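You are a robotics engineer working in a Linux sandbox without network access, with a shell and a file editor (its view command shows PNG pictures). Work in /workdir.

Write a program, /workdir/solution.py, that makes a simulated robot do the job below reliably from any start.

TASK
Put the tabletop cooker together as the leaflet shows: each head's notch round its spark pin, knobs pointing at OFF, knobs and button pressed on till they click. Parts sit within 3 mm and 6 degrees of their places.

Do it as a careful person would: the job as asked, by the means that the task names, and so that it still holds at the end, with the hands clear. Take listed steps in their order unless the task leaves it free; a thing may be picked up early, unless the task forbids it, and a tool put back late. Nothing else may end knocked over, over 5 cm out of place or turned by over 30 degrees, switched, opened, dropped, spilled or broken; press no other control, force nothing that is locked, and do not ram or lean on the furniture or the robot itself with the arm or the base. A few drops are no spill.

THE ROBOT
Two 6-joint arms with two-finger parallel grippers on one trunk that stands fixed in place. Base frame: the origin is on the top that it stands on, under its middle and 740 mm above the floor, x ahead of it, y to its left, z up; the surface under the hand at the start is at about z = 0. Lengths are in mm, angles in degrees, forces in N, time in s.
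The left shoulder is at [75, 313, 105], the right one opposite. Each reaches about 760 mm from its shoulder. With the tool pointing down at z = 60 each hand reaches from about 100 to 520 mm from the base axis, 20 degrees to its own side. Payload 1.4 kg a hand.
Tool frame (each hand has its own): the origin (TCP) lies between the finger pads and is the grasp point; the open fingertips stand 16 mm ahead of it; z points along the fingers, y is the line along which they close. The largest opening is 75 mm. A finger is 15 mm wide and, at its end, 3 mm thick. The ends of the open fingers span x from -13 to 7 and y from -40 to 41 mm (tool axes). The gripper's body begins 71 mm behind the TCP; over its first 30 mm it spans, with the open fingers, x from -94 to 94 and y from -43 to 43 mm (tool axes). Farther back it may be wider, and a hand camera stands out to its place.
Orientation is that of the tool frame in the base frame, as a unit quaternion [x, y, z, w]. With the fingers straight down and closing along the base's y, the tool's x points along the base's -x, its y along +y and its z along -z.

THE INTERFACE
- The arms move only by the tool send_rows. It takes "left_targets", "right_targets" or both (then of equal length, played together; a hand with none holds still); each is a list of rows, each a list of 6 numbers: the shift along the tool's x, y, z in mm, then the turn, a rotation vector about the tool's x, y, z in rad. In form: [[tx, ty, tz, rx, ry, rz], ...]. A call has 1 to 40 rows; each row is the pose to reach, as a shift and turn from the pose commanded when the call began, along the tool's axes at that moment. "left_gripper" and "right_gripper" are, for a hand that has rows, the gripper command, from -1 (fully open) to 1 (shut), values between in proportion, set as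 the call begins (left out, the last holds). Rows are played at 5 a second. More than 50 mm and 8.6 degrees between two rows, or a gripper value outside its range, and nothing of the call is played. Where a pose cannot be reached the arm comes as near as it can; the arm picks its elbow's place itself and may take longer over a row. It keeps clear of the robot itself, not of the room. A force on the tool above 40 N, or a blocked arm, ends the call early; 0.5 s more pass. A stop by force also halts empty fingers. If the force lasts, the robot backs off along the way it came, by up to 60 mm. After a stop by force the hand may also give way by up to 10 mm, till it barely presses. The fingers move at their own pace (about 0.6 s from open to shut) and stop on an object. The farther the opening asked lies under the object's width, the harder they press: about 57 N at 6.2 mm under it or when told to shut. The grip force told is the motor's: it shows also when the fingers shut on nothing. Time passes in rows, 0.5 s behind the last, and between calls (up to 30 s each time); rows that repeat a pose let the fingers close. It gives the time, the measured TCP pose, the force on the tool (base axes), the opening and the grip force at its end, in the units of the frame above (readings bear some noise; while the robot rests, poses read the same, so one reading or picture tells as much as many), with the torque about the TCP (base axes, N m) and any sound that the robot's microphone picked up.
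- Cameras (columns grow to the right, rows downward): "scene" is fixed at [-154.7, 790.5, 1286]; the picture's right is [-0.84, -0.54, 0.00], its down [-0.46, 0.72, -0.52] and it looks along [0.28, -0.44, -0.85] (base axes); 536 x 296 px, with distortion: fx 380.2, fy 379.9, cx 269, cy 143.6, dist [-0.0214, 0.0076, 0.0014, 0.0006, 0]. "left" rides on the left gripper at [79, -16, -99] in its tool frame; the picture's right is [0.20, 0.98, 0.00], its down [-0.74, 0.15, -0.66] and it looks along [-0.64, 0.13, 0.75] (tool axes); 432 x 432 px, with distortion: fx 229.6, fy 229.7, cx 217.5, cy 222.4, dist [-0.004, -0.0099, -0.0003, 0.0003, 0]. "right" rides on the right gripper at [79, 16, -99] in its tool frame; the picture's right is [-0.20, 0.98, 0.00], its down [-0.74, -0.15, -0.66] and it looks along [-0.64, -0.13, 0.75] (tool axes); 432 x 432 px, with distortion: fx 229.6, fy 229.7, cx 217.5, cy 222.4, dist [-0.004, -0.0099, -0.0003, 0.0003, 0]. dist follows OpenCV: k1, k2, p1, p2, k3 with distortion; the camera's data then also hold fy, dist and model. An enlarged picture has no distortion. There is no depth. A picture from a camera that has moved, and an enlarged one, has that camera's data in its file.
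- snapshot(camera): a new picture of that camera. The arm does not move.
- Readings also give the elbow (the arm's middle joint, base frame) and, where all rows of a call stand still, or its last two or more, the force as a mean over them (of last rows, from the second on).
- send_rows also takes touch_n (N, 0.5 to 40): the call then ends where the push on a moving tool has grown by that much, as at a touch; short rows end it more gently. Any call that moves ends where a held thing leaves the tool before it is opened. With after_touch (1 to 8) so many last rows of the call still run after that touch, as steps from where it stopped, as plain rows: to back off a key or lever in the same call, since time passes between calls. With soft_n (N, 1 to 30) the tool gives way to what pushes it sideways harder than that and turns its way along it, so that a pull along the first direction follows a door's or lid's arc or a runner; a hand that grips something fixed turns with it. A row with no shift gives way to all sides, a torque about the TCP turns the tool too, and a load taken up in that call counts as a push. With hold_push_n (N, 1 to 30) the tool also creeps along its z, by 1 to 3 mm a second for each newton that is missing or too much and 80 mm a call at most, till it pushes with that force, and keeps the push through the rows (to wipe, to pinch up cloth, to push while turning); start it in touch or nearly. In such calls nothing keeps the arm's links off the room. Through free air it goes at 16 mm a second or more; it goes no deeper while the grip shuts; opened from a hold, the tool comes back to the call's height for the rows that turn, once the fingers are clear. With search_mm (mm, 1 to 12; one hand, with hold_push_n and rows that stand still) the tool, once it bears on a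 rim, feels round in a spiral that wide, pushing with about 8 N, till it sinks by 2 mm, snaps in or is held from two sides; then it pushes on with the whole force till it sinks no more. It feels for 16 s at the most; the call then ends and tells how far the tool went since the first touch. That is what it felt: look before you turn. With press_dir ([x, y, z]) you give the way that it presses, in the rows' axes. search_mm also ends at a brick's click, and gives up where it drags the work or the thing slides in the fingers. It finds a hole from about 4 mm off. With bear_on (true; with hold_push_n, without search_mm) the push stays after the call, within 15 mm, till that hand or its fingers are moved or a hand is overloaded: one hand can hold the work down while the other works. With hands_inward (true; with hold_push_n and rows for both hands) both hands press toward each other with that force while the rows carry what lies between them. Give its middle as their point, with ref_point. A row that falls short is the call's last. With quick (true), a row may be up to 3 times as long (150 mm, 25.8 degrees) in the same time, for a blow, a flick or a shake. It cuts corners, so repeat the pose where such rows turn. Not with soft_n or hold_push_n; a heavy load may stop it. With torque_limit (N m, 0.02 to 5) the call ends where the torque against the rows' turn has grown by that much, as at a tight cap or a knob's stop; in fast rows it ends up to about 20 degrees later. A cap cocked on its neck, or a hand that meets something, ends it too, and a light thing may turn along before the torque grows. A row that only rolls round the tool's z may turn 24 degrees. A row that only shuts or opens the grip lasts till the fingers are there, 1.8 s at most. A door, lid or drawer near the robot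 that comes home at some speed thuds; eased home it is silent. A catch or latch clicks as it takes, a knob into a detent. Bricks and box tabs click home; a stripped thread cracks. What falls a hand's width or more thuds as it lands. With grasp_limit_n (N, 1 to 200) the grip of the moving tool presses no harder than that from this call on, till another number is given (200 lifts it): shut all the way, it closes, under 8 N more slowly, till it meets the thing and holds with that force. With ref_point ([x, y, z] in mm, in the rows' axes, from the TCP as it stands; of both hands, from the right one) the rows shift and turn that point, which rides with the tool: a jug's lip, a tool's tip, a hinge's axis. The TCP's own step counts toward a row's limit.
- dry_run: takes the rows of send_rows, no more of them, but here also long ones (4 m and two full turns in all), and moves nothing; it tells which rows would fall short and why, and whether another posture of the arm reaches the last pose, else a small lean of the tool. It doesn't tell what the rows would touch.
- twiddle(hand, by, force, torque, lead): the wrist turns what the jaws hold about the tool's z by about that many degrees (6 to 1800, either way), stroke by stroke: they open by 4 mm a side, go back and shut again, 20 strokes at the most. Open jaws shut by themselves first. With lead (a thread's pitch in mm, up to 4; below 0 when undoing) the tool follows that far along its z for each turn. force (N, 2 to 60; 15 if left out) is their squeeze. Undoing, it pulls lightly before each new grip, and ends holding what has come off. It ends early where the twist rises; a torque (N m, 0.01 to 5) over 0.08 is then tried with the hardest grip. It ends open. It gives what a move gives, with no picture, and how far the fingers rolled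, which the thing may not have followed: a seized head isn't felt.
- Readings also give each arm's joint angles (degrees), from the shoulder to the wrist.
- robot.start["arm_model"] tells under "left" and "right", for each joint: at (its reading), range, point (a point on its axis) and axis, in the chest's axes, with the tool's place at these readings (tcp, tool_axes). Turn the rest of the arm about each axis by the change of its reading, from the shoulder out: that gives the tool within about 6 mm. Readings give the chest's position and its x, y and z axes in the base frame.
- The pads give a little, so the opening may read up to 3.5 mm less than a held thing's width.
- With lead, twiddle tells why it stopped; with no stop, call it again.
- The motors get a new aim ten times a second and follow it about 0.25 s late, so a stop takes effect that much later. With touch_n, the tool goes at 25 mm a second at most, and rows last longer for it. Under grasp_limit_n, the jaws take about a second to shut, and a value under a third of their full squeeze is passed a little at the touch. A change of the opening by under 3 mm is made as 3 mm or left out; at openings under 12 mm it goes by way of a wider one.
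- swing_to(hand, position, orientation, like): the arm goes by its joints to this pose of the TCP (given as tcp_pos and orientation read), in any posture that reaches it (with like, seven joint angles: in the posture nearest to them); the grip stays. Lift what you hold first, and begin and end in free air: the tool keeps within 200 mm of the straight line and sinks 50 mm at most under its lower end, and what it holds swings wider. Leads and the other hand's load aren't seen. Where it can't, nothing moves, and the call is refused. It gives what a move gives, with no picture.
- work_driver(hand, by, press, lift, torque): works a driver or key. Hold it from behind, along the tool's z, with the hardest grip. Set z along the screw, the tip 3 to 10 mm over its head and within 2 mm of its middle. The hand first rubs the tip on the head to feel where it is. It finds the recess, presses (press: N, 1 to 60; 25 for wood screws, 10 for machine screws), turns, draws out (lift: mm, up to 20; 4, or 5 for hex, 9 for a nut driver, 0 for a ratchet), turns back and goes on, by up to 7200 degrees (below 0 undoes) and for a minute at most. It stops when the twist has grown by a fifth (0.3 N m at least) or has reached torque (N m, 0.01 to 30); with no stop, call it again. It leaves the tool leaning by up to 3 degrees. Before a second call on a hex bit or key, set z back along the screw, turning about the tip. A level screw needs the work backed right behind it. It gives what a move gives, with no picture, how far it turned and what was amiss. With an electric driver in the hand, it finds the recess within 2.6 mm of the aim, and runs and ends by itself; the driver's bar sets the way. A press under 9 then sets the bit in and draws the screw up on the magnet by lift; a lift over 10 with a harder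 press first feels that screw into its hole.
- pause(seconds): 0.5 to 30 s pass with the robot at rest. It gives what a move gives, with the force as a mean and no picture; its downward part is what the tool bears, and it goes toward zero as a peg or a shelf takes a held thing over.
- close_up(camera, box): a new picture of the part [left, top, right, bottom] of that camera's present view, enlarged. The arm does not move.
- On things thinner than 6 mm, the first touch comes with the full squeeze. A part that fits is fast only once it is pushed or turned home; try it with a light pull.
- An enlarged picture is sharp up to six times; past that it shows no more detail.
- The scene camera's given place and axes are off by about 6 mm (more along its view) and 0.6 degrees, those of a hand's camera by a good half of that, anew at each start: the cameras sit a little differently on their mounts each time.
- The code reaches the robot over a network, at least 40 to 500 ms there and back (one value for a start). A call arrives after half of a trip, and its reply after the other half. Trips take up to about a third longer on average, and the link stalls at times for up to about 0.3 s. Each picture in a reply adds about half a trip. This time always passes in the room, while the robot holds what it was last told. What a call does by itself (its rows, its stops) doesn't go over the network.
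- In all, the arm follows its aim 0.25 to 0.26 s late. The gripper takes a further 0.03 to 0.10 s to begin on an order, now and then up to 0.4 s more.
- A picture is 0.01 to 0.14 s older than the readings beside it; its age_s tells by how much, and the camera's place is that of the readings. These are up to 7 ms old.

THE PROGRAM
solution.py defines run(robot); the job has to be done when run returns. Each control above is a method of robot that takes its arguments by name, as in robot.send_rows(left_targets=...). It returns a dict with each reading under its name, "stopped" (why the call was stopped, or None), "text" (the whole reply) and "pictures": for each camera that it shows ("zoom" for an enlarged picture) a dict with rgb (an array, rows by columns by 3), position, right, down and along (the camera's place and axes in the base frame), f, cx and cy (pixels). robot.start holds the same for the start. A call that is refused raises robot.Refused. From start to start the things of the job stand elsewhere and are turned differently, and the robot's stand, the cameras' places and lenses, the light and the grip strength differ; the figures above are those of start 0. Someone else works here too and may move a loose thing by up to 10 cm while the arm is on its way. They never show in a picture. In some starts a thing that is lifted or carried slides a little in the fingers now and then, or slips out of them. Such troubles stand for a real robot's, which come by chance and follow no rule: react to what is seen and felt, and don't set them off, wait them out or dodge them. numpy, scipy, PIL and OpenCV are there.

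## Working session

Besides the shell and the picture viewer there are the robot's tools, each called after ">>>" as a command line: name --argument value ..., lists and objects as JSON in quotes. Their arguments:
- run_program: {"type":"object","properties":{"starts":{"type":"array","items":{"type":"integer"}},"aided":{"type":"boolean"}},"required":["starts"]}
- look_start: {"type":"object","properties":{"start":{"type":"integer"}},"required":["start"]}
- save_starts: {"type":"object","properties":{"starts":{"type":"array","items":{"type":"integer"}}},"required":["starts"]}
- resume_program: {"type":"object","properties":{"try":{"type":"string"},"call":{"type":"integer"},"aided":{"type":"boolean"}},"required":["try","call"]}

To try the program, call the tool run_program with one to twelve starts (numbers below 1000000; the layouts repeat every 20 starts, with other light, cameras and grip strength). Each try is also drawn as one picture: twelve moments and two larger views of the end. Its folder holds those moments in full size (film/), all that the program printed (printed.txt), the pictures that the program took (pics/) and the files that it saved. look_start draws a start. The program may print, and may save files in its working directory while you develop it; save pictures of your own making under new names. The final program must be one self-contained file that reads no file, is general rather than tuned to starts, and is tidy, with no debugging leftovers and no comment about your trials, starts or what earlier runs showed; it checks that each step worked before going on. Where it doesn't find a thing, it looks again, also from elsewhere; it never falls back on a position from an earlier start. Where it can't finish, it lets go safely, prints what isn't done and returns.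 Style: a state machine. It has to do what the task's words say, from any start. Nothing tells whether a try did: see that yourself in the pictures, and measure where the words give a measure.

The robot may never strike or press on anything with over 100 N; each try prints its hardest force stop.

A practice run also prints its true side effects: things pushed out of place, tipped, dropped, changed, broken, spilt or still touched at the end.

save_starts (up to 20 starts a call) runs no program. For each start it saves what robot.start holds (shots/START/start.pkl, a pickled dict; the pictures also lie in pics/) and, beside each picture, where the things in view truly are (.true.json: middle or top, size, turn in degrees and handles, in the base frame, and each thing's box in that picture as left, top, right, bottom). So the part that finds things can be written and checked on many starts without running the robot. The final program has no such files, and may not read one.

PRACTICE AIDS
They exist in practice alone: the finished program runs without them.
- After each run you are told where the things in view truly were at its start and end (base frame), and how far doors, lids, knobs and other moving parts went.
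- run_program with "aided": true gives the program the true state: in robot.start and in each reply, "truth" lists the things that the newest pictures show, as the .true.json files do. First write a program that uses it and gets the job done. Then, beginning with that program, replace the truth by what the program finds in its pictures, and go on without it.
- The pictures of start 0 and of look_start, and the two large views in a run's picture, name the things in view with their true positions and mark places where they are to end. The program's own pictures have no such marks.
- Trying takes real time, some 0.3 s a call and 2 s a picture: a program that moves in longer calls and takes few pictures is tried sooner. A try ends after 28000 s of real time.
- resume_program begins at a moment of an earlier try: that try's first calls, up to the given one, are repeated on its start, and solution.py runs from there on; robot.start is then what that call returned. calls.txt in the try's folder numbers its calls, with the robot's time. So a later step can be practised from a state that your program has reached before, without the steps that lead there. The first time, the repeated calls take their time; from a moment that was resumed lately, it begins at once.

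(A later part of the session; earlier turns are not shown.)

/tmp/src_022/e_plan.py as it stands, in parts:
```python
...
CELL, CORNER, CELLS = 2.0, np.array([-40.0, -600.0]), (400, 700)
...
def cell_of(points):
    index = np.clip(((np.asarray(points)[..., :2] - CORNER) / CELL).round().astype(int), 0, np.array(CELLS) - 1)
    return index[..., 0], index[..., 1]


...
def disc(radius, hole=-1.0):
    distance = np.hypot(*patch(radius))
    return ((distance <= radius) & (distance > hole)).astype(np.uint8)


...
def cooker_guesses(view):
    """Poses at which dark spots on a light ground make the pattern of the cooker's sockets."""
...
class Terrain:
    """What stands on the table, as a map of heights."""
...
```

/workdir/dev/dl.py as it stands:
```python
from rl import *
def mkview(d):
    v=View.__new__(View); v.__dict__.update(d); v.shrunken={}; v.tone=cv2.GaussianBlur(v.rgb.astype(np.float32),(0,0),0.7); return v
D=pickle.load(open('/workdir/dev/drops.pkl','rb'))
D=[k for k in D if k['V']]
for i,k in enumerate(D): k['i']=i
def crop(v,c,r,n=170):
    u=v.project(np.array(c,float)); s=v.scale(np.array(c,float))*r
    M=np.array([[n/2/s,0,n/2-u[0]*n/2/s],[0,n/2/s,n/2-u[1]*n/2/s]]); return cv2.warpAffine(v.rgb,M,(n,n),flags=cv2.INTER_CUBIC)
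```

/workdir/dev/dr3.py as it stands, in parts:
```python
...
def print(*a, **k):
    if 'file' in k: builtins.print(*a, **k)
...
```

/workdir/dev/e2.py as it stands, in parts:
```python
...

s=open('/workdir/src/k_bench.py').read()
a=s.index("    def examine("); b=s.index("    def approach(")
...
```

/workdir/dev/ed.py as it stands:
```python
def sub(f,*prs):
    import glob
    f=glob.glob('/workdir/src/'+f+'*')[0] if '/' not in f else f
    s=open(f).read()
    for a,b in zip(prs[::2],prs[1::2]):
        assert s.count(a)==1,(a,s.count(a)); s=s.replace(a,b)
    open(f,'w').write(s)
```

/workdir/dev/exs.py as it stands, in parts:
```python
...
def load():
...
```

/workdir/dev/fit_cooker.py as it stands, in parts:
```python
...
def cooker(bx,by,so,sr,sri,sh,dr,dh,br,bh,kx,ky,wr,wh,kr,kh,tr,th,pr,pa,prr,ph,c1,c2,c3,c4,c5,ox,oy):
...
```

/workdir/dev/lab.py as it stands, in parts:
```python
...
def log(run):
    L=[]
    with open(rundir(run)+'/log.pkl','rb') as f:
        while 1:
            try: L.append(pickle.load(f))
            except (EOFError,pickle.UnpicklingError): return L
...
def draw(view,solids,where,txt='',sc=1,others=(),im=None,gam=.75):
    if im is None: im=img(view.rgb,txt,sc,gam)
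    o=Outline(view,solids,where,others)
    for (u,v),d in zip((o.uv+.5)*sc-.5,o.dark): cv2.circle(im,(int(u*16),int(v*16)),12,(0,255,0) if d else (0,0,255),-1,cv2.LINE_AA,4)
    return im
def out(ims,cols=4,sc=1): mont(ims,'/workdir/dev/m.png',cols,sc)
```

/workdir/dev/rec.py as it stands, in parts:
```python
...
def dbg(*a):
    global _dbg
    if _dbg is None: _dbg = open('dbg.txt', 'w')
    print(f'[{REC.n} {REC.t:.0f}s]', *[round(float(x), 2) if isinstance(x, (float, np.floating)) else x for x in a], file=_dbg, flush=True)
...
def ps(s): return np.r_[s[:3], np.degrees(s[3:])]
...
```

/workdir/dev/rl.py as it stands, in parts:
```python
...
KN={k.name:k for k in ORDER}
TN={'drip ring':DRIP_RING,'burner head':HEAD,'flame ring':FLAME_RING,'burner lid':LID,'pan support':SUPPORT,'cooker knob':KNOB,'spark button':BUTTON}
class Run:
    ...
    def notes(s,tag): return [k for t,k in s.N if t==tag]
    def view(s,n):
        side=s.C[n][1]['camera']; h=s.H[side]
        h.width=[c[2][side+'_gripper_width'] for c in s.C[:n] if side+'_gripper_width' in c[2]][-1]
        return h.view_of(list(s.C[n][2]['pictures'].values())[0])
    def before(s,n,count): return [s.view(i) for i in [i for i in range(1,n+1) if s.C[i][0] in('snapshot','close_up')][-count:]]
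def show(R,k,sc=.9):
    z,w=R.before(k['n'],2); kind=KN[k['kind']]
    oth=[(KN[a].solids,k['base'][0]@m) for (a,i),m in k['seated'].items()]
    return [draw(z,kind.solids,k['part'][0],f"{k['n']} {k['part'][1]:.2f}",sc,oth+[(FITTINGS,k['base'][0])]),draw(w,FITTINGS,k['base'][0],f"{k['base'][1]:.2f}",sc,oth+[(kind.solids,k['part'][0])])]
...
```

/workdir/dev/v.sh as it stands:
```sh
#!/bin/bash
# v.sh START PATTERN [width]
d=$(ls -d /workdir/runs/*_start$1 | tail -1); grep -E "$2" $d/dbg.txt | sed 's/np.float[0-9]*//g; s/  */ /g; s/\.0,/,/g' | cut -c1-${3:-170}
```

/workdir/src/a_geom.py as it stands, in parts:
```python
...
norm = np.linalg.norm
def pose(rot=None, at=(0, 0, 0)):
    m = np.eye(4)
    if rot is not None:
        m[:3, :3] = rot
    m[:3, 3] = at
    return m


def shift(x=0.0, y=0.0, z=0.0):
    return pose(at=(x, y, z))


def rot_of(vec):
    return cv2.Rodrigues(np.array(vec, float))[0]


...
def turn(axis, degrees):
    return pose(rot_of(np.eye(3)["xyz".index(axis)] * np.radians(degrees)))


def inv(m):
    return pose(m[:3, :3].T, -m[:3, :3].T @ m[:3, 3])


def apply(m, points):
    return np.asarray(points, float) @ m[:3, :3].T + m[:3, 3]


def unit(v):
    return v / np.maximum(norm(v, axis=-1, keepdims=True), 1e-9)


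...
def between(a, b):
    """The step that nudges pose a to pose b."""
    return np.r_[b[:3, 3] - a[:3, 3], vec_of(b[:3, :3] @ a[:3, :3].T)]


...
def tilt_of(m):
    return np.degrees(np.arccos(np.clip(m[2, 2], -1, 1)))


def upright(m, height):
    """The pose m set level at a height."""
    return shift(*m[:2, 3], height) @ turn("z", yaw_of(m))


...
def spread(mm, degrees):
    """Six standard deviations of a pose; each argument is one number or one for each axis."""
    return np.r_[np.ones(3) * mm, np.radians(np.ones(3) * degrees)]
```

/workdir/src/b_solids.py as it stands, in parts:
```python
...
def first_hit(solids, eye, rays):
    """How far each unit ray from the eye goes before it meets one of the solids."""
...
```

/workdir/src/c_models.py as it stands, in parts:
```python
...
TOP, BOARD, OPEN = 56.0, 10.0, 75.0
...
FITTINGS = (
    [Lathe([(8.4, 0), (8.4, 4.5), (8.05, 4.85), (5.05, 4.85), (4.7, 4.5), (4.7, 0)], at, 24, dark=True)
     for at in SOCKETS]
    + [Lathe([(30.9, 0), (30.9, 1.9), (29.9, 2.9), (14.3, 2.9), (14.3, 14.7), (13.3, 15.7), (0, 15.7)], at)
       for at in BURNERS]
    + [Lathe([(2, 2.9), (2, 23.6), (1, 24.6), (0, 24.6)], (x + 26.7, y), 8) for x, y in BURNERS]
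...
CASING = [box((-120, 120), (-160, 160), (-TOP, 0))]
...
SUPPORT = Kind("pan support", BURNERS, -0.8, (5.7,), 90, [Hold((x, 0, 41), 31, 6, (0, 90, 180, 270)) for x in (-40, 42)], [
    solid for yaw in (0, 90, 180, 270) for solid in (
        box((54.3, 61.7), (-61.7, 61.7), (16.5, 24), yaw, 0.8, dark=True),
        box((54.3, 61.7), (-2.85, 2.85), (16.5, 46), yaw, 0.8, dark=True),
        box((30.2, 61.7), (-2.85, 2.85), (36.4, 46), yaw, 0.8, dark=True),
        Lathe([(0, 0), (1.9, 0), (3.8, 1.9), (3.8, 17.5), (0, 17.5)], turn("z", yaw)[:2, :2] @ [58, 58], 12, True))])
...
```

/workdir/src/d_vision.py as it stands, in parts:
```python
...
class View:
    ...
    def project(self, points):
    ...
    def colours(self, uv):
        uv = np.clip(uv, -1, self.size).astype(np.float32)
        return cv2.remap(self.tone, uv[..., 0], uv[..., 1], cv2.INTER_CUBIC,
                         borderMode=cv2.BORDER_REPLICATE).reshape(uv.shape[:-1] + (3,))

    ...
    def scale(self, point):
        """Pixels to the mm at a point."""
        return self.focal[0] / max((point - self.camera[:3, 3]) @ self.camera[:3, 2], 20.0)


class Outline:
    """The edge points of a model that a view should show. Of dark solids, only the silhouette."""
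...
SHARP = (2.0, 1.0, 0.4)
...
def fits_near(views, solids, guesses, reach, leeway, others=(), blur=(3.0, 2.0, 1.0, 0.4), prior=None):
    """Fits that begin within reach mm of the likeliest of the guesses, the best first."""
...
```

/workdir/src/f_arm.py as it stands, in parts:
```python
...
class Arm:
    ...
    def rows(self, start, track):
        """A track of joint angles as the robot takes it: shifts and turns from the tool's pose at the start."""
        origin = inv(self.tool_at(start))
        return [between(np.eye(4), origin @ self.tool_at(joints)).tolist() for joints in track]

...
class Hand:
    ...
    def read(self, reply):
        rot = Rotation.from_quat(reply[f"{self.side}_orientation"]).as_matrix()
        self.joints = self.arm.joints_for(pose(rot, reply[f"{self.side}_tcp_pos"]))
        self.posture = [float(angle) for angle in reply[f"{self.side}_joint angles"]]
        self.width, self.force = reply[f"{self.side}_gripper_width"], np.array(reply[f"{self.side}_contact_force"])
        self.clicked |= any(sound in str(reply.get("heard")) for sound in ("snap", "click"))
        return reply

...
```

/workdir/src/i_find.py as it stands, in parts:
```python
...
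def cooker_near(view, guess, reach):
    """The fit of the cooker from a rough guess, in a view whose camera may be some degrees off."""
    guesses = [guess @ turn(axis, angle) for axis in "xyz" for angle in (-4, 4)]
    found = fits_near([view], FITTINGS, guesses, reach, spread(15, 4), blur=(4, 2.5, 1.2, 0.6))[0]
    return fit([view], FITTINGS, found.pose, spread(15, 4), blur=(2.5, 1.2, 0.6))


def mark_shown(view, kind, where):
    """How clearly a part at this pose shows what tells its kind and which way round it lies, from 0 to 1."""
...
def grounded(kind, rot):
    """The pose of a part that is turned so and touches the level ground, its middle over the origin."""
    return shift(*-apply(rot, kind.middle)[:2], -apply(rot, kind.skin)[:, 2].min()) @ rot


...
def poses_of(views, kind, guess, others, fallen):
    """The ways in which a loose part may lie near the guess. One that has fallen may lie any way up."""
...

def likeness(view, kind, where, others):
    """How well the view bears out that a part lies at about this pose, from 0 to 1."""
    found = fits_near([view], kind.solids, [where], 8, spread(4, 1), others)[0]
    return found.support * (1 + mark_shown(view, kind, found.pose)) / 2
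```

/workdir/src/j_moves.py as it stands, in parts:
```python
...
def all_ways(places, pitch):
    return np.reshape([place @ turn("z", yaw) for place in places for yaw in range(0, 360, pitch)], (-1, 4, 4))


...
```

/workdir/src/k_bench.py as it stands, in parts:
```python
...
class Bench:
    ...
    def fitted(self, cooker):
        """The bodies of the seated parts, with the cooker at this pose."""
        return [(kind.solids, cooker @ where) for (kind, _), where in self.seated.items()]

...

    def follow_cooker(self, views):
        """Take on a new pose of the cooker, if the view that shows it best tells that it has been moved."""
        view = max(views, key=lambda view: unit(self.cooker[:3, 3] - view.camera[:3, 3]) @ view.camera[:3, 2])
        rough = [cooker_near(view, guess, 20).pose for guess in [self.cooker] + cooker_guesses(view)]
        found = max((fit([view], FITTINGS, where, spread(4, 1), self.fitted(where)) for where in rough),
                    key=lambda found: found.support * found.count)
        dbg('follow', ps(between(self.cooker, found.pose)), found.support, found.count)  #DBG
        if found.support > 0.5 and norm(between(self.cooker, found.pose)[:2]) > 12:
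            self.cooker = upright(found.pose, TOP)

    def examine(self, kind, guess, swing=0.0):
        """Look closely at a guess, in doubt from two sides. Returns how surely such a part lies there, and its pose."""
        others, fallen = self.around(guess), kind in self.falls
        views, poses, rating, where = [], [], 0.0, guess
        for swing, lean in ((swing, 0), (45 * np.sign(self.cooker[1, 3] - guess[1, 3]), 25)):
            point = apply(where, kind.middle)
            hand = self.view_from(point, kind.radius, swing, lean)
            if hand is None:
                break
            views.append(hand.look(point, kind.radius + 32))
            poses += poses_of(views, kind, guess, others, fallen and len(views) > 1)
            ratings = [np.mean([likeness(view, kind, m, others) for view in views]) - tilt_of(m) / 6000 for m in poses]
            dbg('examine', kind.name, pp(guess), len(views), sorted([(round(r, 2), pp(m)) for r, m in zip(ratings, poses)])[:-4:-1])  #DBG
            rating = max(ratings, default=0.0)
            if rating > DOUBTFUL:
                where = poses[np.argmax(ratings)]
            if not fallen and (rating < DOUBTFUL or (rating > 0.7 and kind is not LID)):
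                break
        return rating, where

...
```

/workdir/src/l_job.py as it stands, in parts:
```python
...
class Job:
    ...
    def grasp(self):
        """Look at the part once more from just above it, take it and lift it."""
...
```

```bash
cd /workdir/dev; nproc; cat > ex1.py <<'EOF'
"""collect the examinations of fallen kinds"""
from rl import *
import re, multiprocessing as mp
TNN={v.name:k for k,v in TN.items()}
def pack(v): return {k:x for k,x in v.__dict__.items() if k not in('tone','shrunken','picture')}
E=[]
for d in sorted(glob.glob('/workdir/runs/%s_start*'%sys.argv[1])):
    R=Run(os.path.basename(d)); first=None
    for l in open(d+'/dbg.txt'):
        m=re.match(r'\[(\d+) \d+s\] examine (.*?) \((\S+) (\S+) (\S+) y(\S+) t\S+\) (\d) \[(?:\((?:np.float\d+\()?([-\d.]+))?',l)
        if not m: continue
        n=int(m[1])
        if m[7]=='1': first=n; continue
        kind=KN[m[2]]; guess=shift(*map(float,m.group(3,4,5)))@turn('z',float(m[6])); rating=float(m[8] or 0)
        L=[k for t,k in R.N]; 
        sights=[k for k in R.notes('sight') if k['n']<n]
        if not sights: continue
        k=sights[-1]; seated=dict(k['seated'])
        if k['state']=='CHECK': seated[k['kind'],9]=inv(k['base'][0])@k['part'][0]
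        sv=R.notes('survey'); lo=R.notes('loose'); i=max(j for j,s in enumerate(sv) if s['n']<n)
        parts=[(a,R.ck@w) for (a,_),w in seated.items()]+[(a,w) for a,w in lo[min(i,len(lo)-1)]['parts'] if a!=kind.name]
        T={}
        for c in R.C[max(1,sv[i]['n']-40):n+1]:
            if c[0] in('snapshot','close_up'):
                for t in c[2].get('truth',[]):
                    if t['name']==TNN[kind.name] and norm(guess[:2,3]-t['centre'][:2])<45: T=t
        if not T and rating<.45: continue
        E.append(dict(run=os.path.basename(d),n=n,kind=kind.name,guess=guess,rating=rating,parts=parts,ck=R.ck,true=T,V=[pack(R.view(first)),pack(R.view(n))],ground=lo[0]['ground'].astype('u1')))
    print(d,len(E),flush=True); del R
pickle.dump(E,open('exam%s.pkl'%sys.argv[1],'wb'))
print(collections.Counter((e['kind'],bool(e['true'])) for e in E))
EOF
./py ex1.py 024; ls -la exam024.pkl; cd ..; dev/v.sh 0 "^\[6[34][0-9] " 200; dev/v.sh 9 "^\[15(4[6-9]|5[0-5]) " 220
```

```text
2
/workdir/runs/024_start0 10
/workdir/runs/024_start11 37
/workdir/runs/024_start14 68
/workdir/runs/024_start3 87
/workdir/runs/024_start6 96
/workdir/runs/024_start9 155
Counter({('knob', False): 68, ('knob', True): 25, ('flame ring', True): 14, ('lid', True): 13, ('burner head', False): 10, ('burner head', True): 9, ('spark button', True): 6, ('pan support', True): 5, ('lid', False): 4, ('flame ring', False): 1})
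-rw-r--r-- 1 agent agent 275280932 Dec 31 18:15 exam024.pkl
[630 1083s] sight drip ring (39.3 77.7 -0.6 y0.0 t0.3) 0.9 199 | cooker [-0.6 0.2 0.2 0.1 0.1 -0. ] 0.67 698
[630 1083s] RECHECK drip ring 1 [-0.7 -0.3 0.3 0.2 -0.2 0. ] 1
[630 1083s] == REVIEW
[630 1083s] == CHECK
[633 1086s] sight drip ring (39.9 -77.8 -0.4 y0.1 t0.0) 0.84 209 | cooker [ 0.5 -1.2 1.6 -0.4 -0.1 -0.1] 0.73 446
[633 1086s] RECHECK drip ring 0 [-0.1 0.2 0.5 0. -0. 0.1] 1
[633 1086s] == REVIEW
[633 1086s] == PLAN
[634 1086s] plan lid 0 (164.7 -191.0 -5.0 y0.7 t3.6) right cost 10.05 10.05 hold (0, 0, 9.5) lean 15 cant 5 goal (389.0 51.5 80.9 y45.1 t0.0) [[49, -30, 136, 63, 12, 53], [47, 44, 33, 86, -1, 6]]
[634 1086s] == GRASP
[639 1096s] pre [-2.7 0.6 6.3 -1.2 -1.3 -0. ] 0.39 123
[641 1098s] pre [-12.6 -1. -5.3 -0.5 1.3 0. ] 0.24 121
[641 1098s] SETBACK the lid is no longer where it was
[641 1098s] == RECOVER
[647 1106s] == SURVEY
[1546 2713s] examine knob (270.0 54.0 56.0 y0.0 t0.0) 2 [((0.86), '(271.3 52.0 61.6 y0.8 t1.4)'), ((0.86), '(271.3 52.0 61.6 y0.8 t1.2)'), ((0.85), '(271.7 51.5 59.9 y0.8 t0.3)')]
[1546 2713s] FOUND knob 0.86 (271.6 52.0 75.2 y0.8 t1.4) true ([268, 52, 72.0], 0)
[1546 2713s] == REVIEW
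[1546 2713s] == CHECK
[1549 2745s] rival 0.18 0.23 [ 3.5 1.9 8.1 0.1 -4.4 -1.7]
[1549 2745s] sight pan support (38.7 72.9 12.5 y-0.5 t1.2) 0.31 451 | cooker [-0.5 8. 1.1 -0. -0.1 -0.2] 0.21 590
[1552 2748s] rival 0.24 0.29 [10.9 -2.1 2.9 2.9 0.2 0.4]
[1552 2748s] sight pan support (51.0 83.0 8.7 y-2.1 t1.4) 0.3 484 | cooker [ -1.3 -9.9 -10.2 0. 0.2 0. ] 0.27 331
[1555 2751s] rival 0.21 0.33 [-0.3 -7.4 14.3 0.9 -0.5 -1.7]
[1555 2751s] sight pan support (36.6 68.5 3.0 y-1.6 t1.4) 0.34 423 | cooker [ 7.2 -0.5 5.1 -0. 0. 0. ] 0.23 556
[1555 2751s] SETBACK the pan support is not seen on its seat
[1555 2751s] == RECOVER
```

```bash
cd /workdir; dev/v.sh 9 "follow|anchor|width|^\[1(49|50)[0-9] " 200 | tail -32; cd dev; cat > t1.py <<'EOF'
from rl import *
R=Run('024_start0'); ims=[]
for k in R.notes('pre'):
    if 635<k['n']<720:
        v=R.view(k['n']); ims.append(draw(v,KN[k['kind']].solids,k['part'][0],f"{k['n']} {k['part'][1]:.2f}",.8))
R=Run('024_start9')
k=min(R.notes('sight'),key=lambda k:abs(k['n']-1549)); ims+=show(R,k,.8)
out(ims,3)
EOF
./py t1.py
```

```text
[993 1175s] anchor False [-0.1 -0.1 0.1 -0.2 0. 0.3]
[1011 1196s] follow [ 0.4 3.5 -1.8 0.1 -0.3 0.2] 0.64 339
[1109 1684s] follow [ 0.5 2.1 -2.3 -0.2 -0.2 0. ] 0.62 247
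[1238 2006s] width 18.0 0.0
[1245 2013s] anchor False [-0.1 -0.2 -0.1 0.2 0. 0.1]
[1278 2049s] follow [ 1.2 -0.6 0.3 -0.6 0.6 -0.4] 0.67 332
[1398 2228s] width 0.0 43.0
[1405 2236s] anchor False [-0.1 -0.1 -0.3 2.3 0.1 -0.2]
[1442 2276s] follow [-0. 3.1 -2.1 -0.2 0. 0.1] 0.65 346
[1492 2642s] rival 0.62 0.86 [ 0.8 -0.9 -0.4 1.8 0.4 0. ]
[1492 2642s] sight drip ring (40.4 -78.4 -0.5 y-0.2 t0.3) 0.86 155 | cooker [ 0.8 -1. 1.9 -0.3 -0.1 0.2] 0.85 94
[1492 2642s] RECHECK drip ring 0 [ 0.4 -0.4 0.4 -0.3 -0.1 -0.2] 1
[1492 2642s] == REVIEW
[1492 2642s] == PLAN
[1492 2642s] plan knob 1 (377.4 219.4 105.6 y20.7 t142.8) left cost inf 111.13 hold (0, 0, (19.701822758771527)) lean 178 cant 5 goal (245.7 -220.7 35.3 y56.3 t142.8) [[-3, 9, 86, 81, 36, 81], [-75, 4
[1492 2642s] == GRASP
[1497 2648s] pre [-0.8 -1.6 -0.5 -0.6 -0.6 0.1] 0.55 21
[1501 2652s] at [-2.2 -0.7 -2.4 -0.5 -0.2 -0.1] [-2. 0.7 3. ]
[1502 2653s] width 0.0 38.2
[1502 2653s] SETBACK the fingers missed the knob
[1502 2653s] == RECOVER
[1508 2659s] == SURVEY
[1542 2699s] follow [15.8 17.7 1.4 1.2 1.4 1.2] 0.55 307
[1594 2792s] follow [ 2.2 5.6 -3.3 3.7 6.2 1.4] 0.34 68
[1654 2931s] follow [-15.9 -14.9 -2.3 -0.2 0.7 -0.4] 0.57 461
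[1772 3427s] follow [17.9 16.9 -1. 1.5 0.8 1.2] 0.51 332
[1856 3664s] follow [-10.2 -14.3 -1.5 3.2 -1. -2.5] 0.59 153
[2016 4359s] follow [-7.3 -2.8 -2.7 -0.4 0.6 0.6] 0.62 400
[2055 4512s] width 50.5 56.2
[2094 4574s] width 50.5 55.9
[2162 4660s] width 50.5 55.6
[2181 4681s] anchor False [-0. -0.2 0.3 -0.1 -0. 0.2]
```

View /workdir/dev/m.png

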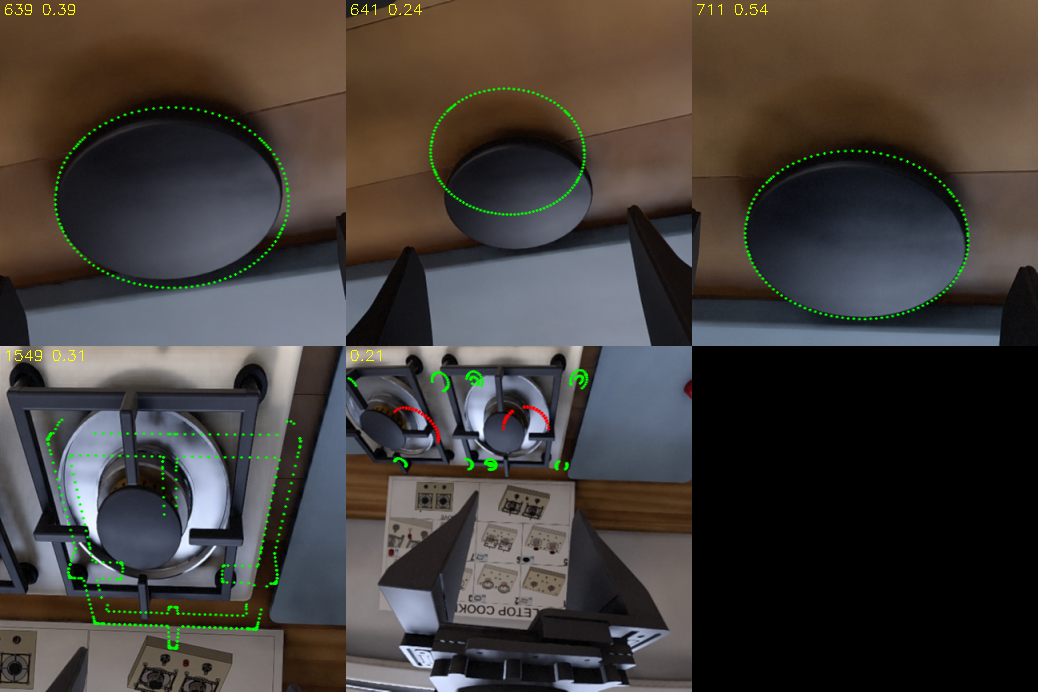

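```bash
cd /workdir/dev; cat > ex2.py <<'EOF'
from dl import *
import multiprocessing as mp
E=pickle.load(open('exam024.pkl','rb'))
def oth(e): return [(CASING+FITTINGS,e['ck'])]+[(KN[n].solids,m) for n,m in e['parts'] if norm(m[:2,3]-e['guess'][:2,3])<170]
def one(i):
    e=E[i]; kind=KN[e['kind']]; V=[mkview(v) for v in e['V']]; others=oth(e)
    P=list(poses_of(V[:1],kind,e['guess'],others,False))+list(poses_of(V,kind,e['guess'],others,True)); rows=[]
    for m in P:
        G=[fits_near([v],kind.solids,[m],8,spread(4,1),others)[0] for v in V]
        rows.append(dict(pose=m,s=[g.support for g in G],c=[g.count for g in G],m=[float(mark_shown(v,kind,g.pose)) for v,g in zip(V,G)],P=[g.pose for g in G]))
    return i,rows
if __name__=='__main__':
    pickle.dump(dict(mp.Pool(2).map(one,range(len(E)),1)),open('hyp024.pkl','wb')); print('done')
EOF
nohup ./py ex2.py > /tmp/ex2.txt 2>&1 &
sleep 8; python3 - <<'EOF'
s=open('/workdir/src/k_bench.py').read()
a=s.index("    def follow_cooker("); b=s.index("    def examine(")
s=s[:a]+'''    def follow_cooker(self, views):
        """Take on a new pose of the cooker, if the views that show it best agree that it has been moved."""
        def support(where):
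            return np.mean([fits_near([view], FITTINGS, [where], 8, spread(4, 0.3), self.fitted(where), SHARP)[0].support
                            for view in views])

        views = sorted(views, key=lambda view: unit(view.camera[:3, 3] - self.cooker[:3, 3]) @ view.camera[:3, 2])[:4]
        moved = max((upright(cooker_near(view, guess, 20).pose, TOP) for view in views[:2]
                     for guess in [self.cooker] + cooker_guesses(view)), key=support)
        dbg('follow', ps(between(self.cooker, moved)), support(moved), support(self.cooker))  #DBG
        if support(moved) > support(self.cooker) + 0.15:
            self.cooker = moved

'''+s[b:]
open('/workdir/src/k_bench.py','w').write(s)
EOF
cat > fc.py <<'EOF'
from rl import *
for r in sys.argv[1:]:
    R=Run(r); rng=np.random.default_rng(0); last=-1
    for s in R.notes('survey'):
        S=[k for k in R.notes('sight') if k['n']<s['n']]; b=R.bench
        b.seated={(KN[a],i):m for (a,i),m in S[-1]['seated'].items()} if S else {}
        if len(b.seated)==last and r!='024_start9': continue
        last=len(b.seated); V=R.before(s['n'],s['count'])
        for off in (np.eye(4),shift(*rng.uniform(-50,50,2))):
            b.cooker=off@R.ck; print(r,s['n'],last,end=' '); b.follow_cooker(V)
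            if norm(between(b.cooker,R.ck)[:2])>4: print('   WRONG',ps(between(b.cooker,R.ck)))
            if r=='024_start9' and s['n']>1200: break
EOF
./py fc.py 024_start9 024_start6 | sed 's/  */ /g'
```

```text
024_start9 70 0 follow [ 0.47 1.95 -0.04 0. 0. 0.18] 0.67 0.67
024_start9 70 0 follow [-13.28 24.93 -0.04 0. 0. 0.19] 0.67 0.32
024_start9 233 1 follow [-0.53 0.8 -0.04 0. 0. 0.26] 0.66 0.66
024_start9 233 1 follow [45.21 48.94 -0.04 0. 0. 0.24] 0.63 0.29
024_start9 529 2 follow [ 0.68 2.49 -0.04 0. 0. -0.16] 0.66 0.66
024_start9 529 2 follow [-30.64 -38.79 -0.04 0. 0. -0.16] 0.64 0.29
024_start9 704 5 follow [-0.01 1.04 -0.04 0. 0. 0.13] 0.66 0.65
024_start9 704 5 follow [ -9.43 -22.72 -0.04 0. 0. -0.01] 0.65 0.32
024_start9 866 8 follow [-0.14 -0.89 -0.04 0. 0. -0.34] 0.59 0.59
024_start9 866 8 follow [ -4.51 -44.4 -0.04 0. 0. -0.34] 0.6 0.28
024_start9 1011 10 follow [ 0.11 3.2 -0.04 0. 0. 0.13] 0.48 0.51
024_start9 1011 10 follow [10.3 10.51 -0.04 0. 0. -4.38] 0.35 0.35
 WRONG [-31.59 49.73 0. 0. 0. 0. ]
024_start9 1109 10 follow [ 0.67 0.22 -0.04 0. 0. -0.12] 0.65 0.66
024_start9 1109 10 follow [20.73 23.81 -0.04 0. 0. 0.97] 0.38 0.32
 WRONG [-35.74 46.64 0. 0. 0. 0. ]
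024_start9 1278 10 follow [ 0.98 -0.38 -0.04 0. 0. -0.19] 0.66 0.66
024_start9 1442 10 follow [-0.25 2.83 -0.04 0. 0. -0.1 ] 0.67 0.64
024_start9 1542 10 follow [ 1.2 0.11 -0.04 0. 0. 0. ] 0.63 0.65
024_start9 1594 10 follow [ 0.14 -0.78 -0.04 0. 0. -0.41] 0.59 0.6
024_start9 1654 9 follow [-0.18 2.69 -0.04 0. 0. 0.27] 0.6 0.58
024_start9 1772 8 follow [ 0.88 0.42 -0.04 0. 0. 0.03] 0.61 0.6
024_start9 1856 8 follow [-0.43 -0.61 -0.04 0. 0. -0.6 ] 0.58 0.59
024_start9 2016 8 follow [ 0.19 2.75 -0.04 0. 0. 0.27] 0.63 0.62
024_start6 72 0 follow [-1.11 0.78 -0. 0. 0. 0.16] 0.74 0.74
024_start6 72 0 follow [-14.8 23.8 -0. 0. 0. 0.16] 0.74 0.25
024_start6 307 3 follow [-0.89 -0.4 -0. 0. 0. -0.28] 0.68 0.68
024_start6 307 3 follow [45.01 47.93 -0. 0. 0. -0.28] 0.67 0.26
024_start6 446 5 follow [ 0.23 2.81 -0. 0. 0. 0.11] 0.66 0.67
024_start6 446 5 follow [-31.05 -38.41 -0. 0. 0. 0.15] 0.66 0.27
024_start6 627 6 follow [-1.57 1.25 -0. 0. 0. 0.41] 0.71 0.71
024_start6 627 6 follow [-12.01 -21.55 -0. 0. 0. 0.35] 0.71 0.31
024_start6 934 10 follow [-0.47 -1.71 -0. 0. 0. -0.21] 0.53 0.52
024_start6 934 10 follow [ 5.77 -24.1 -0. 0. 0. -3.47] 0.3 0.32
 WRONG [ -4.36 -43.51 0. 0. 0. 0. ]
024_start6 1141 11 follow [-1.48 -0.18 -0. 0. 0. -0.43] 0.61 0.57
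024_start6 1141 11 follow [ 14.14 -14.85 -0. 0. 0. -0.49] 0.37 0.28
 WRONG [-31.59 49.73 0. 0. 0. 0. ]
```

```bash
cd /workdir/dev; python3 - <<'EOF'
from ed import sub
sub('k_',"""        moved = max((upright(cooker_near(view, guess, 20).pose, TOP) for view in views[:2]
                     for guess in [self.cooker] + cooker_guesses(view)), key=support)
""","""        places = [cooker_near(view, guess, 20).pose for view in views[:2] for guess in [self.cooker] + cooker_guesses(view)]
        places += [fits_near([view], SUPPORT.solids, [self.cooker @ seat], 100, spread(5, (1, 1, 6)))[0].pose @ inv(seat)
                   for view in views[:2] for seat in SUPPORT.seats]
        moved = max((upright(where, TOP) for where in places), key=support)
""")
sub('j_',"""range(0, 360, 15) if tilt > 168 else (-8, 0, 8))""","""range(0, 360, 15) if flat else (-8, 0, 8, 172, 180, 188))""",
"""    part, height, places = inv(frame) @ start, waist[2] - low, all_ways(spots, 20)
""","""    part, height, places, flat = inv(frame) @ start, waist[2] - low, all_ways(spots, 20), tilt > 168
""",
"""        tips = [grounded(kind, pose(rot_of(grasp[:3, 1] * np.radians(to - tilt))) @ part) @ inv(part) for to in choices]
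""","""        axis = grasp[:3, 1] * (1 if flat else np.sign(grasp[1, 1]))
        tips = [grounded(kind, pose(rot_of(axis * np.radians(to - tilt))) @ part) @ inv(part) for to in choices]
""")
EOF
./py fc.py 024_start6 024_start14 024_start11| sed 's/  */ /g' | grep -E " 1[01] follow|WRONG"; cat /tmp/ex2.txt
```

```text
024_start6 934 10 follow [-1.21 -1.22 -0. 0. 0. -0.3 ] 0.53 0.52
024_start6 934 10 follow [ -5.98 -41.93 -0. 0. 0. 0.06] 0.56 0.32
024_start6 1141 11 follow [-1.48 -0.18 -0. 0. 0. -0.43] 0.61 0.57
024_start6 1141 11 follow [-31.67 54.84 -0. 0. 0. -0.37] 0.53 0.28
 WRONG [ 0.08 -5.11 0. 0. 0. 0.37]
```

```bash
for i in $(seq 56); do grep -q done /tmp/ex2.txt && break; sleep 10; done; cat /tmp/ex2.txt
```

```text
(no output)
```

```bash
cd /workdir/dev; cat > ex3.py <<'EOF'
from ex2 import *
H=pickle.load(open('hyp024.pkl','rb'))
def region(v,kind,where,others):
    """share of the silhouette that is dark and unexplained; share that is bright"""
    c=apply(where,kind.middle); eye=v.camera[:3,3]; r=np.hypot(kind.radius,kind.height/2)
    g=np.mgrid[-1.4:1.4:40j,-1.4:1.4:40j].reshape(2,-1).T*r; pts=c+g@v.camera[:3,:2].T; rays=unit(pts-eye)
    hit=lambda S,m: first_hit(S,apply(inv(m),eye),rays@m[:3,:3])
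    own=hit(kind.solids,where); ins=np.isfinite(own)
    front=np.min([hit(S,m) for S,m in others],0)<own-3; dark=np.isfinite(np.min([hit([s for s in S if s.dark],m) for S,m in others],0))
    col=v.colours(v.project(pts)[None])[0]; t=np.log(np.maximum(col.max(1),0)+10)
    free=ins&~front&~(dark&kind.solids[0].dark); ring=~ins&~dark
    if free.sum()<5 or ring.sum()<5: return 0,0,0
    return free.sum()/ins.sum(), np.median(t[ring])-np.percentile(t[free],75), np.median(np.log((col[free,0]+5).clip(1)/(col[free,2]+5).clip(1)))
def feats(i):
    e=E[i]; kind=KN[e['kind']]; V=[mkview(v) for v in e['V']]; others=oth(e); T=Terrain(others,np.zeros(CELLS)); lo=cv2.erode(T.heights,disc(2)); hi=np.maximum(T.widened(6),BOARD)
    for r in H[i]:
        r['vis']=[c/max(1,len(Outline(v,kind.solids,p).uv)) for v,c,p in zip(V,r['c'],r['P'])]
        r['reg']=[region(v,kind,p,others) for v,p in zip(V,r['P'])]
        p=apply(r['pose'],kind.skin); r['sunk']=np.percentile(lo[cell_of(p)]-p[:,2],97); r['hover']=(p[:,2]-hi[cell_of(p)]).min()
        t=e['true']; r['ok']=bool(t) and abs(tilt_of(r['pose'])-t['tilt'])<9 and norm(apply(r['pose'],kind.middle)-t['centre'])<13
        r['near']=bool(t) and norm(apply(r['pose'],kind.middle)-t['centre'])<25
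        r['apart']=norm(r['P'][0][:3,3]-r['P'][1][:3,3]); r['old']=np.mean(np.array(r['s'])*(1+np.array(r['m']))/2)
    return H[i]
if __name__=='__main__':
    F=mp.Pool(2).map(feats,range(len(E)),1); pickle.dump([({k:e[k] for k in('run','n','kind','true')},f) for e,f in zip(E,F)],open('feat024.pkl','wb'))
EOF
for i in $(seq 45); do grep -q done /tmp/ex2.txt && break; sleep 10; done; cat /tmp/ex2.txt; time ./py ex3.py
cat > ex4.py <<'EOF'
from rl import *
F=pickle.load(open('feat024.pkl','rb'))
def line(e,r): return f"{e['run'][9:]:>2} {e['n']:4} {e['kind'][:6]:6} t{tilt_of(r['pose']):3.0f} {r['old']:.2f} vis{np.round(r['vis'],1)} reg{np.round(np.mean(r['reg'],0),1)} sunk {r['sunk']:.0f} hov {r['hover']:.0f} ap {r['apart']:.0f}"
print('TRUE')
seen=set()
for e,f in F:
    t=[r for r in f if r['ok']]
    if e['true'] and tuple(e['true']['centre']) not in seen:
        seen.add(tuple(e['true']['centre'])); print(line(e,max(t,key=lambda r:r['old'])) if t else ('none',e['run'],e['n'],e['kind'],e['true']['centre']))
print('FALSE')
L=[(e,max([r for r in f if not r['near']],key=lambda r:r['old'])) for e,f in F if any(not r['near'] for r in f)]
for e,r in sorted(L,key=lambda x:-x[1]['old']-.08*(x[0]['kind']!='knob'))[:36]: print(line(e,r))
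EOF
./py ex4.py | sed 's/  */ /g'
```

```text
Traceback (most recent call last):
  File "/workdir/dev/ex3.py", line 2, in <module>
    H=pickle.load(open('hyp024.pkl','rb'))
                  ~~~~^^^^^^^^^^^^^^^^^^^
FileNotFoundError: [Errno 2] No such file or directory: 'hyp024.pkl'

real	0m3.917s
user	0m0.536s
sys	0m1.713s
Traceback (most recent call last):
  File "/workdir/dev/ex4.py", line 2, in <module>
    F=pickle.load(open('feat024.pkl','rb'))
                  ~~~~^^^^^^^^^^^^^^^^^^^^
FileNotFoundError: [Errno 2] No such file or directory: 'feat024.pkl'
```

```bash
ps aux | grep ex2 | head; free -g; cd /workdir/dev; for i in $(seq 50); do grep -q done /tmp/ex2.txt && break; sleep 10; done; cat /tmp/ex2.txt
```

```text
agent    10704  0.0  0.0   4320  2636 ?        S    18:55   0:00 grep ex2
               total        used        free      shared  buff/cache   available
Mem:               3           1           1           0           0           2
Swap:              0           0           0
```

```bash
cd /workdir/dev; while ! grep -q done /tmp/ex2.txt; do sleep 10; done; ./py ex3.py; ./py ex4.py | sed 's/  */ /g'
```

```text
TRUE
 0 220 burner t 1 0.73 vis[1. 1.] reg[1. 0.6 0.1] sunk -4 hov -6 ap 3
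 0 349 flame t 1 0.67 vis[0.9 0.8] reg[ 0.8 -0.2 1.9] sunk 6 hov -29 ap 1
 0 496 flame t 90 0.68 vis[1. 1.] reg[ 1. -0. 1.6] sunk -6 hov -4 ap 1
 0 528 flame t 1 0.75 vis[1. 1.] reg[1. 0.4 1.6] sunk -8 hov -2 ap 3
 0 620 lid t 4 0.74 vis[1. 1.] reg[ 1. 1.2 -0.2] sunk 6 hov -16 ap 3
 0 1122 spark t179 0.63 vis[1. 1.] reg[ 1. -0.2 2. ] sunk -5 hov -5 ap 1
 0 1197 spark t 89 0.80 vis[1. 1.] reg[ 1. -0.2 1.8] sunk -6 hov -4 ap 2
 0 1250 spark t 1 0.89 vis[1. 1.] reg[ 1. -0.3 1.8] sunk -0 hov -10 ap 3
11 250 burner t 17 0.77 vis[1. 1.] reg[ 1. -0.1 -0.1] sunk -0 hov -45 ap 2
11 446 burner t 0 0.76 vis[1. 1.] reg[ 1. -0.3 -0.2] sunk -9 hov -2 ap 2
11 638 lid t 1 0.80 vis[1. 1.] reg[ 1. 1.1 -0.2] sunk -5 hov -5 ap 2
('none', '024_start11', 853, 'knob', [689.0, -101.0, 14.0])
14 304 knob t 1 0.73 vis[1. 1.] reg[ 1. 0.9 -0. ] sunk 2 hov -12 ap 0
14 308 burner t 0 0.77 vis[1. 1.] reg[ 1. -0.2 -0.2] sunk -8 hov -2 ap 1
14 476 flame t179 0.75 vis[1. 1.] reg[ 1. -0.3 1.3] sunk -8 hov -23 ap 3
14 511 flame t179 0.78 vis[1. 1.] reg[ 1. -0.2 1.2] sunk -7 hov -3 ap 3
14 536 flame t 91 0.64 vis[1. 1.] reg[1. 0.3 1.5] sunk -8 hov -3 ap 2
14 568 flame t 1 0.64 vis[1. 1.] reg[ 1. -0.2 1.8] sunk 1 hov -11 ap 2
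('none', '024_start14', 851, 'knob', [702.0, -225.0, 13.0])
 3 517 burner t 34 0.55 vis[1. 1.] reg[ 1. 0.2 -0.2] sunk -10 hov -2 ap 1
 3 977 flame t 82 0.82 vis[1. 1.] reg[1. 0. 1.7] sunk -7 hov -42 ap 3
 6 311 flame t 0 0.78 vis[1. 1.] reg[1. 0.1 1.4] sunk -8 hov -2 ap 2
 6 450 lid t 1 0.90 vis[1. 1.] reg[ 1. 1. -0.4] sunk -4 hov -7 ap 3
 6 516 lid t 1 0.90 vis[1. 1.] reg[ 1. 0.9 -0.3] sunk -5 hov -5 ap 2
 6 631 lid t 3 0.90 vis[1. 1.] reg[ 1. 0.4 -0.4] sunk -9 hov -1 ap 1
 6 938 knob t 92 0.77 vis[1. 1.] reg[1. 1.1 0.1] sunk -3 hov -8 ap 1
 6 1052 knob t 0 0.83 vis[1. 1.] reg[ 1. 0.9 -0.4] sunk -11 hov 1 ap 1
 6 1145 spark t 91 0.76 vis[1. 1.] reg[ 1. -0.6 1.5] sunk -0 hov -10 ap 1
 6 1261 spark t 90 0.78 vis[1. 1.] reg[ 1. -0.7 1.5] sunk -1 hov -10 ap 0
 6 1344 spark t 0 0.89 vis[1. 1.] reg[ 1. -0. 1.4] sunk -10 hov -0 ap 1
 9 237 burner t 56 0.72 vis[1. 1.] reg[ 1. 0.2 -0. ] sunk -12 hov -4 ap 0
 9 539 burner t 37 0.90 vis[1. 1.] reg[ 1. -0.1 -0. ] sunk -14 hov 1 ap 2
 9 710 lid t 6 0.74 vis[1. 1.] reg[ 1. 0.8 -0.3] sunk 3 hov -14 ap 1
 9 870 pan su t 5 0.84 vis[1. 1.] reg[ 1. 0.9 -0.2] sunk -11 hov -12 ap 1
 9 1015 knob t 0 0.93 vis[0.5 0.6] reg[ 0.1 0.6 -0.2] sunk 11 hov -25 ap 2
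 9 1598 pan su t 0 0.68 vis[0.4 0.3] reg[ 0.5 0.6 -0.3] sunk 11 hov -35 ap 3
 9 1602 pan su t 1 0.59 vis[0.2 0.4] reg[ 0.2 0.2 -0.3] sunk 17 hov -26 ap 4
 9 1675 lid t 7 0.46 vis[0.4 0.5] reg[0.2 0.1 0.6] sunk 14 hov -17 ap 10
 9 2085 lid t 2 0.84 vis[1. 1.] reg[ 1. 0.6 -0.4] sunk -7 hov -3 ap 2
 9 2150 lid t 1 0.83 vis[1. 1.] reg[ 1. 0.7 -0.4] sunk -8 hov -2 ap 2
FALSE
 0 459 flame t178 0.75 vis[1. 1.] reg[ 1. -0.3 1.7] sunk -5 hov -5 ap 2
14 1126 knob t 40 0.82 vis[0.3 0.3] reg[ 0.6 -0.2 -0.1] sunk -10 hov -17 ap 7
 3 624 burner t 52 0.65 vis[1. 1.] reg[ 1. -0.1 0.3] sunk -34 hov 29 ap 10
14 1247 knob t160 0.73 vis[0.2 0.1] reg[0.3 0.5 0.9] sunk 32 hov -33 ap 3
 3 269 burner t 89 0.64 vis[1. 1.] reg[ 1. -0.4 -0.4] sunk 14 hov -33 ap 10
14 993 knob t 44 0.71 vis[0.8 0.5] reg[ 0.7 -0.4 -0.1] sunk -9 hov -6 ap 6
 9 1139 knob t 40 0.71 vis[0.8 0.8] reg[ 0.6 -0.1 0.7] sunk 1 hov -25 ap 6
11 1155 knob t162 0.70 vis[0.2 0.1] reg[0.2 0.2 0.9] sunk 34 hov -35 ap 2
11 1314 knob t 53 0.69 vis[0.5 0.7] reg[ 0.5 -0.2 0.1] sunk -7 hov -11 ap 8
14 919 knob t148 0.69 vis[0.3 0.1] reg[0.3 0.5 0.8] sunk 30 hov -35 ap 3
11 880 knob t 50 0.68 vis[0.8 0.7] reg[0.9 0.1 1.2] sunk -28 hov -12 ap 4
 3 616 burner t135 0.60 vis[1. 0.9] reg[ 1. -0.3 -0.5] sunk 7 hov -22 ap 12
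 3 867 burner t129 0.60 vis[1. 1.] reg[1. 0.1 0.6] sunk -22 hov 16 ap 18
 3 525 burner t137 0.58 vis[0.9 0.7] reg[ 0.9 -0.4 -0.5] sunk -0 hov -17 ap 12
14 855 knob t124 0.66 vis[0.3 0.2] reg[0.3 0.5 0.6] sunk 35 hov -36 ap 14
11 1084 knob t 43 0.66 vis[0.4 0.3] reg[ 0. -0.1 -0.1] sunk 24 hov -26 ap 4
 9 1480 knob t143 0.65 vis[0.3 0.1] reg[0.1 0.3 0. ] sunk 13 hov -18 ap 1
 9 1691 lid t120 0.57 vis[0.3 0.1] reg[ 0.2 0.2 -0.1] sunk 20 hov -31 ap 8
 6 938 knob t 25 0.64 vis[1. 1.] reg[ 1. -0. 1.1] sunk -3 hov -8 ap 4
 3 863 burner t179 0.56 vis[0.5 0.5] reg[ 0.7 0.1 -0.3] sunk 32 hov -34 ap 1
 9 1894 knob t105 0.64 vis[0.6 0.3] reg[0.6 0.2 0. ] sunk 8 hov -15 ap 12
 9 1292 knob t 47 0.64 vis[0.8 0.7] reg[0.7 0.4 1.1] sunk -15 hov -0 ap 14
14 1343 knob t 47 0.64 vis[0.8 0.2] reg[ 0.5 -0.4 -0.2] sunk 23 hov -47 ap 8
11 1475 knob t116 0.64 vis[1. 1.] reg[1. 0.1 1.1] sunk -32 hov 8 ap 6
 3 603 burner t180 0.55 vis[0.5 0.5] reg[ 0.7 0.1 -0.3] sunk 22 hov -24 ap 1
11 853 knob t 34 0.61 vis[1. 1.] reg[1. 0.2 0. ] sunk -35 hov 23 ap 9
 9 1125 knob t125 0.61 vis[1. 1.] reg[1. 0.2 1.2] sunk 1 hov -12 ap 4
11 1141 knob t 57 0.61 vis[0.9 0.5] reg[ 0.7 -0.1 0. ] sunk -15 hov -5 ap 14
11 1223 knob t134 0.61 vis[0.6 0.5] reg[ 0.8 -0. 0.6] sunk -16 hov 6 ap 10
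11 1071 knob t 48 0.61 vis[0.8 1. ] reg[1. 0.2 1.2] sunk -14 hov -19 ap 14
 9 1715 lid t102 0.53 vis[0.1 0. ] reg[0.2 0.1 0.1] sunk 31 hov -50 ap 9
 9 1121 knob t 49 0.61 vis[0.8 0.8] reg[0.6 0.2 1.2] sunk -25 hov 8 ap 18
14 1317 knob t 45 0.61 vis[0.8 0.9] reg[ 0.5 -0.2 -0.1] sunk 6 hov -23 ap 11
14 1121 knob t 28 0.61 vis[1. 1.] reg[1. 0.2 1. ] sunk -16 hov 4 ap 5
 9 1898 knob t113 0.61 vis[0.5 0.4] reg[ 0.7 -0.1 0.1] sunk 24 hov -37 ap 6
 9 1476 knob t114 0.60 vis[0.7 0.6] reg[ 0.8 -0. 0.1] sunk 17 hov -35 ap 2
```

```bash
cd /workdir/dev; python3 - <<'EOF'
s=open('/workdir/src/i_find.py').read()
a=s.index("def likeness(")
s=s[:a]+'''def likeness(views, kind, where, others):
    """How well the views bear out, each by itself, that a part lies at this pose; 1 at best.

    It counts against the pose if little of the part shows, if a dark part is no darker than
    what lies round it, and if the views disagree on its place.
    """
    ratings, places = [], []
    for view in views:
        found = fits_near([view], kind.solids, [where], 8, spread(4, 1), others)[0]
        if not found.count:
            return 0.0
        whole, across = Outline(view, kind.solids, found.pose), np.c_[[-2, 8]] * view.scale(where[:3, 3])
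        inner, outer = view.colours(whole.uv + whole.normals * across[..., None]).max(2)
        shown = found.count / len(whole.uv) * np.mean(~whole.dark | (inner < 0.7 * outer))
        ratings.append(found.support * (1 + mark_shown(view, kind, found.pose)) / 2 * min(1.0, shown / 0.7) ** 0.6)
        places.append(found.pose[:3, 3])
    return np.mean(ratings) - 0.025 * max(0.0, norm(places[0] - places[-1]) - 4) - tilt_of(where) / 6000


'''
s=s.replace("        if not found.count:\n            return 0.0\n        whole, across = Outline(view, kind.solids, found.pose), np.c_[[-2, 8]] * view.scale(where[:3, 3])\n","        whole, across = Outline(view, kind.solids, found.pose), np.c_[[-2, 8]] * view.scale(where[:3, 3])\n        if not len(whole.uv):\n            return 0.0\n")
open('/workdir/src/i_find.py','w').write(s)
from ed import sub
sub('k_',"ratings = [np.mean([likeness(view, kind, m, others) for view in views]) - tilt_of(m) / 6000 for m in poses]","ratings = [likeness(views, kind, m, others) for m in poses]")
EOF
cat > ex5.py <<'EOF'
from ex2 import *
F=pickle.load(open('feat024.pkl','rb'))
def rate(i):
    e=E[i]; kind=KN[e['kind']]; V=[mkview(v) for v in e['V']]; others=oth(e)
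    f=sorted(F[i][1],key=lambda r:-r['old']-r['ok']*.1)[:9]
    for r in f: r['new']=likeness(V,kind,r['pose'],others)
    return F[i][0],f
if __name__=='__main__':
    F=mp.Pool(2).map(rate,range(len(E)),1)
    ln=lambda e,r:f"{e['run'][9:]}/{e['n']} {e['kind'][:5]} t{tilt_of(r['pose']):.0f} {r['old']:.2f}>{r['new']:.2f}"
    T=[(e,max([r for r in f if r['ok']],key=lambda r:r['new']),max(f,key=lambda r:r['new'])) for e,f in F if any(r['ok'] for r in f)]
    print('TRUE',len(T),[ln(e,r)+('' if r is b else ' BUT '+ln(e,b)) for e,r,b in sorted(T,key=lambda x:x[1]['new']) if r['new']<.68 or r is not b])
    L=[(e,max([r for r in f if not r['near']],key=lambda r:r['new'])) for e,f in F if any(not r['near'] for r in f)]
    print('FALSE',[ln(e,r) for e,r in sorted(L,key=lambda x:-x[1]['new'])[:16]])
EOF
./py ex5.py
```

```text
TRUE 65 ['9/1675 lid t7 0.46>0.04 BUT 9/1675 lid t11 0.47>0.17', '9/1802 lid t4 0.49>0.10 BUT 9/1802 lid t14 0.47>0.23', '9/1602 pan s t1 0.59>0.24', '14/1121 knob t123 0.26>0.24 BUT 14/1121 knob t28 0.60>0.59', '9/1868 lid t6 0.51>0.25 BUT 9/1868 lid t14 0.47>0.25', '9/1598 pan s t1 0.68>0.38', '9/2025 pan s t1 0.69>0.40', '14/1308 knob t126 0.56>0.53', '3/517 burne t34 0.55>0.54', '9/1667 pan s t0 0.67>0.54', '9/1282 knob t1 0.96>0.60', '0/1122 spark t179 0.63>0.60', '3/599 burne t33 0.61>0.61', '14/536 flame t91 0.64>0.62', '14/568 flame t1 0.64>0.64', '3/880 burne t34 0.65>0.65', '9/1446 knob t1 0.93>0.65', '9/1113 knob t0 0.94>0.66', '0/496 flame t90 0.68>0.66', '0/349 flame t1 0.67>0.67', '9/1788 knob t1 0.94>0.67', '9/2029 knob t1 0.93>0.67', '9/1015 knob t0 0.93>0.67']
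FALSE ['0/459 flame t178 0.75>0.72', '6/938 knob t25 0.64>0.64', '11/1475 knob t53 0.64>0.60', '9/1139 knob t41 0.67>0.60', '14/1121 knob t28 0.60>0.59', '9/1125 knob t125 0.61>0.59', '9/1031 knob t122 0.58>0.54', '11/1146 knob t30 0.55>0.54', '11/880 knob t50 0.68>0.53', '11/853 knob t34 0.59>0.53', '0/1122 spark t37 0.51>0.50', '3/624 burne t52 0.65>0.50', '14/851 knob t29 0.51>0.49', '3/269 burne t89 0.64>0.47', '3/867 burne t53 0.51>0.47', '11/1080 knob t29 0.53>0.45']
```

```bash
cd /workdir/dev; cat > ex6.py <<'EOF'
from ex5 import *
ims=[]
for a in sys.argv[1:]:
    r,n=a.split('/'); i=[i for i,e in enumerate(E) if e['run'][9:]==r and e['n']==int(n)][0]; e=E[i]; _,f=rate(i)
    b=max([r for r in f if not r['ok']],key=lambda r:r['new'])
    for v,p,s,m in zip(e['V'],b['P'],b['s'],b['m']): ims.append(draw(mkview(v),KN[e['kind']].solids,p,f'{a} {s:.2f} {m:.2f}',.6,oth(e)))
out(ims,4)
EOF
./py ex6.py 6/938 11/1475 9/1139 14/1121 9/1125 14/1308
```

```text
(no output)
```

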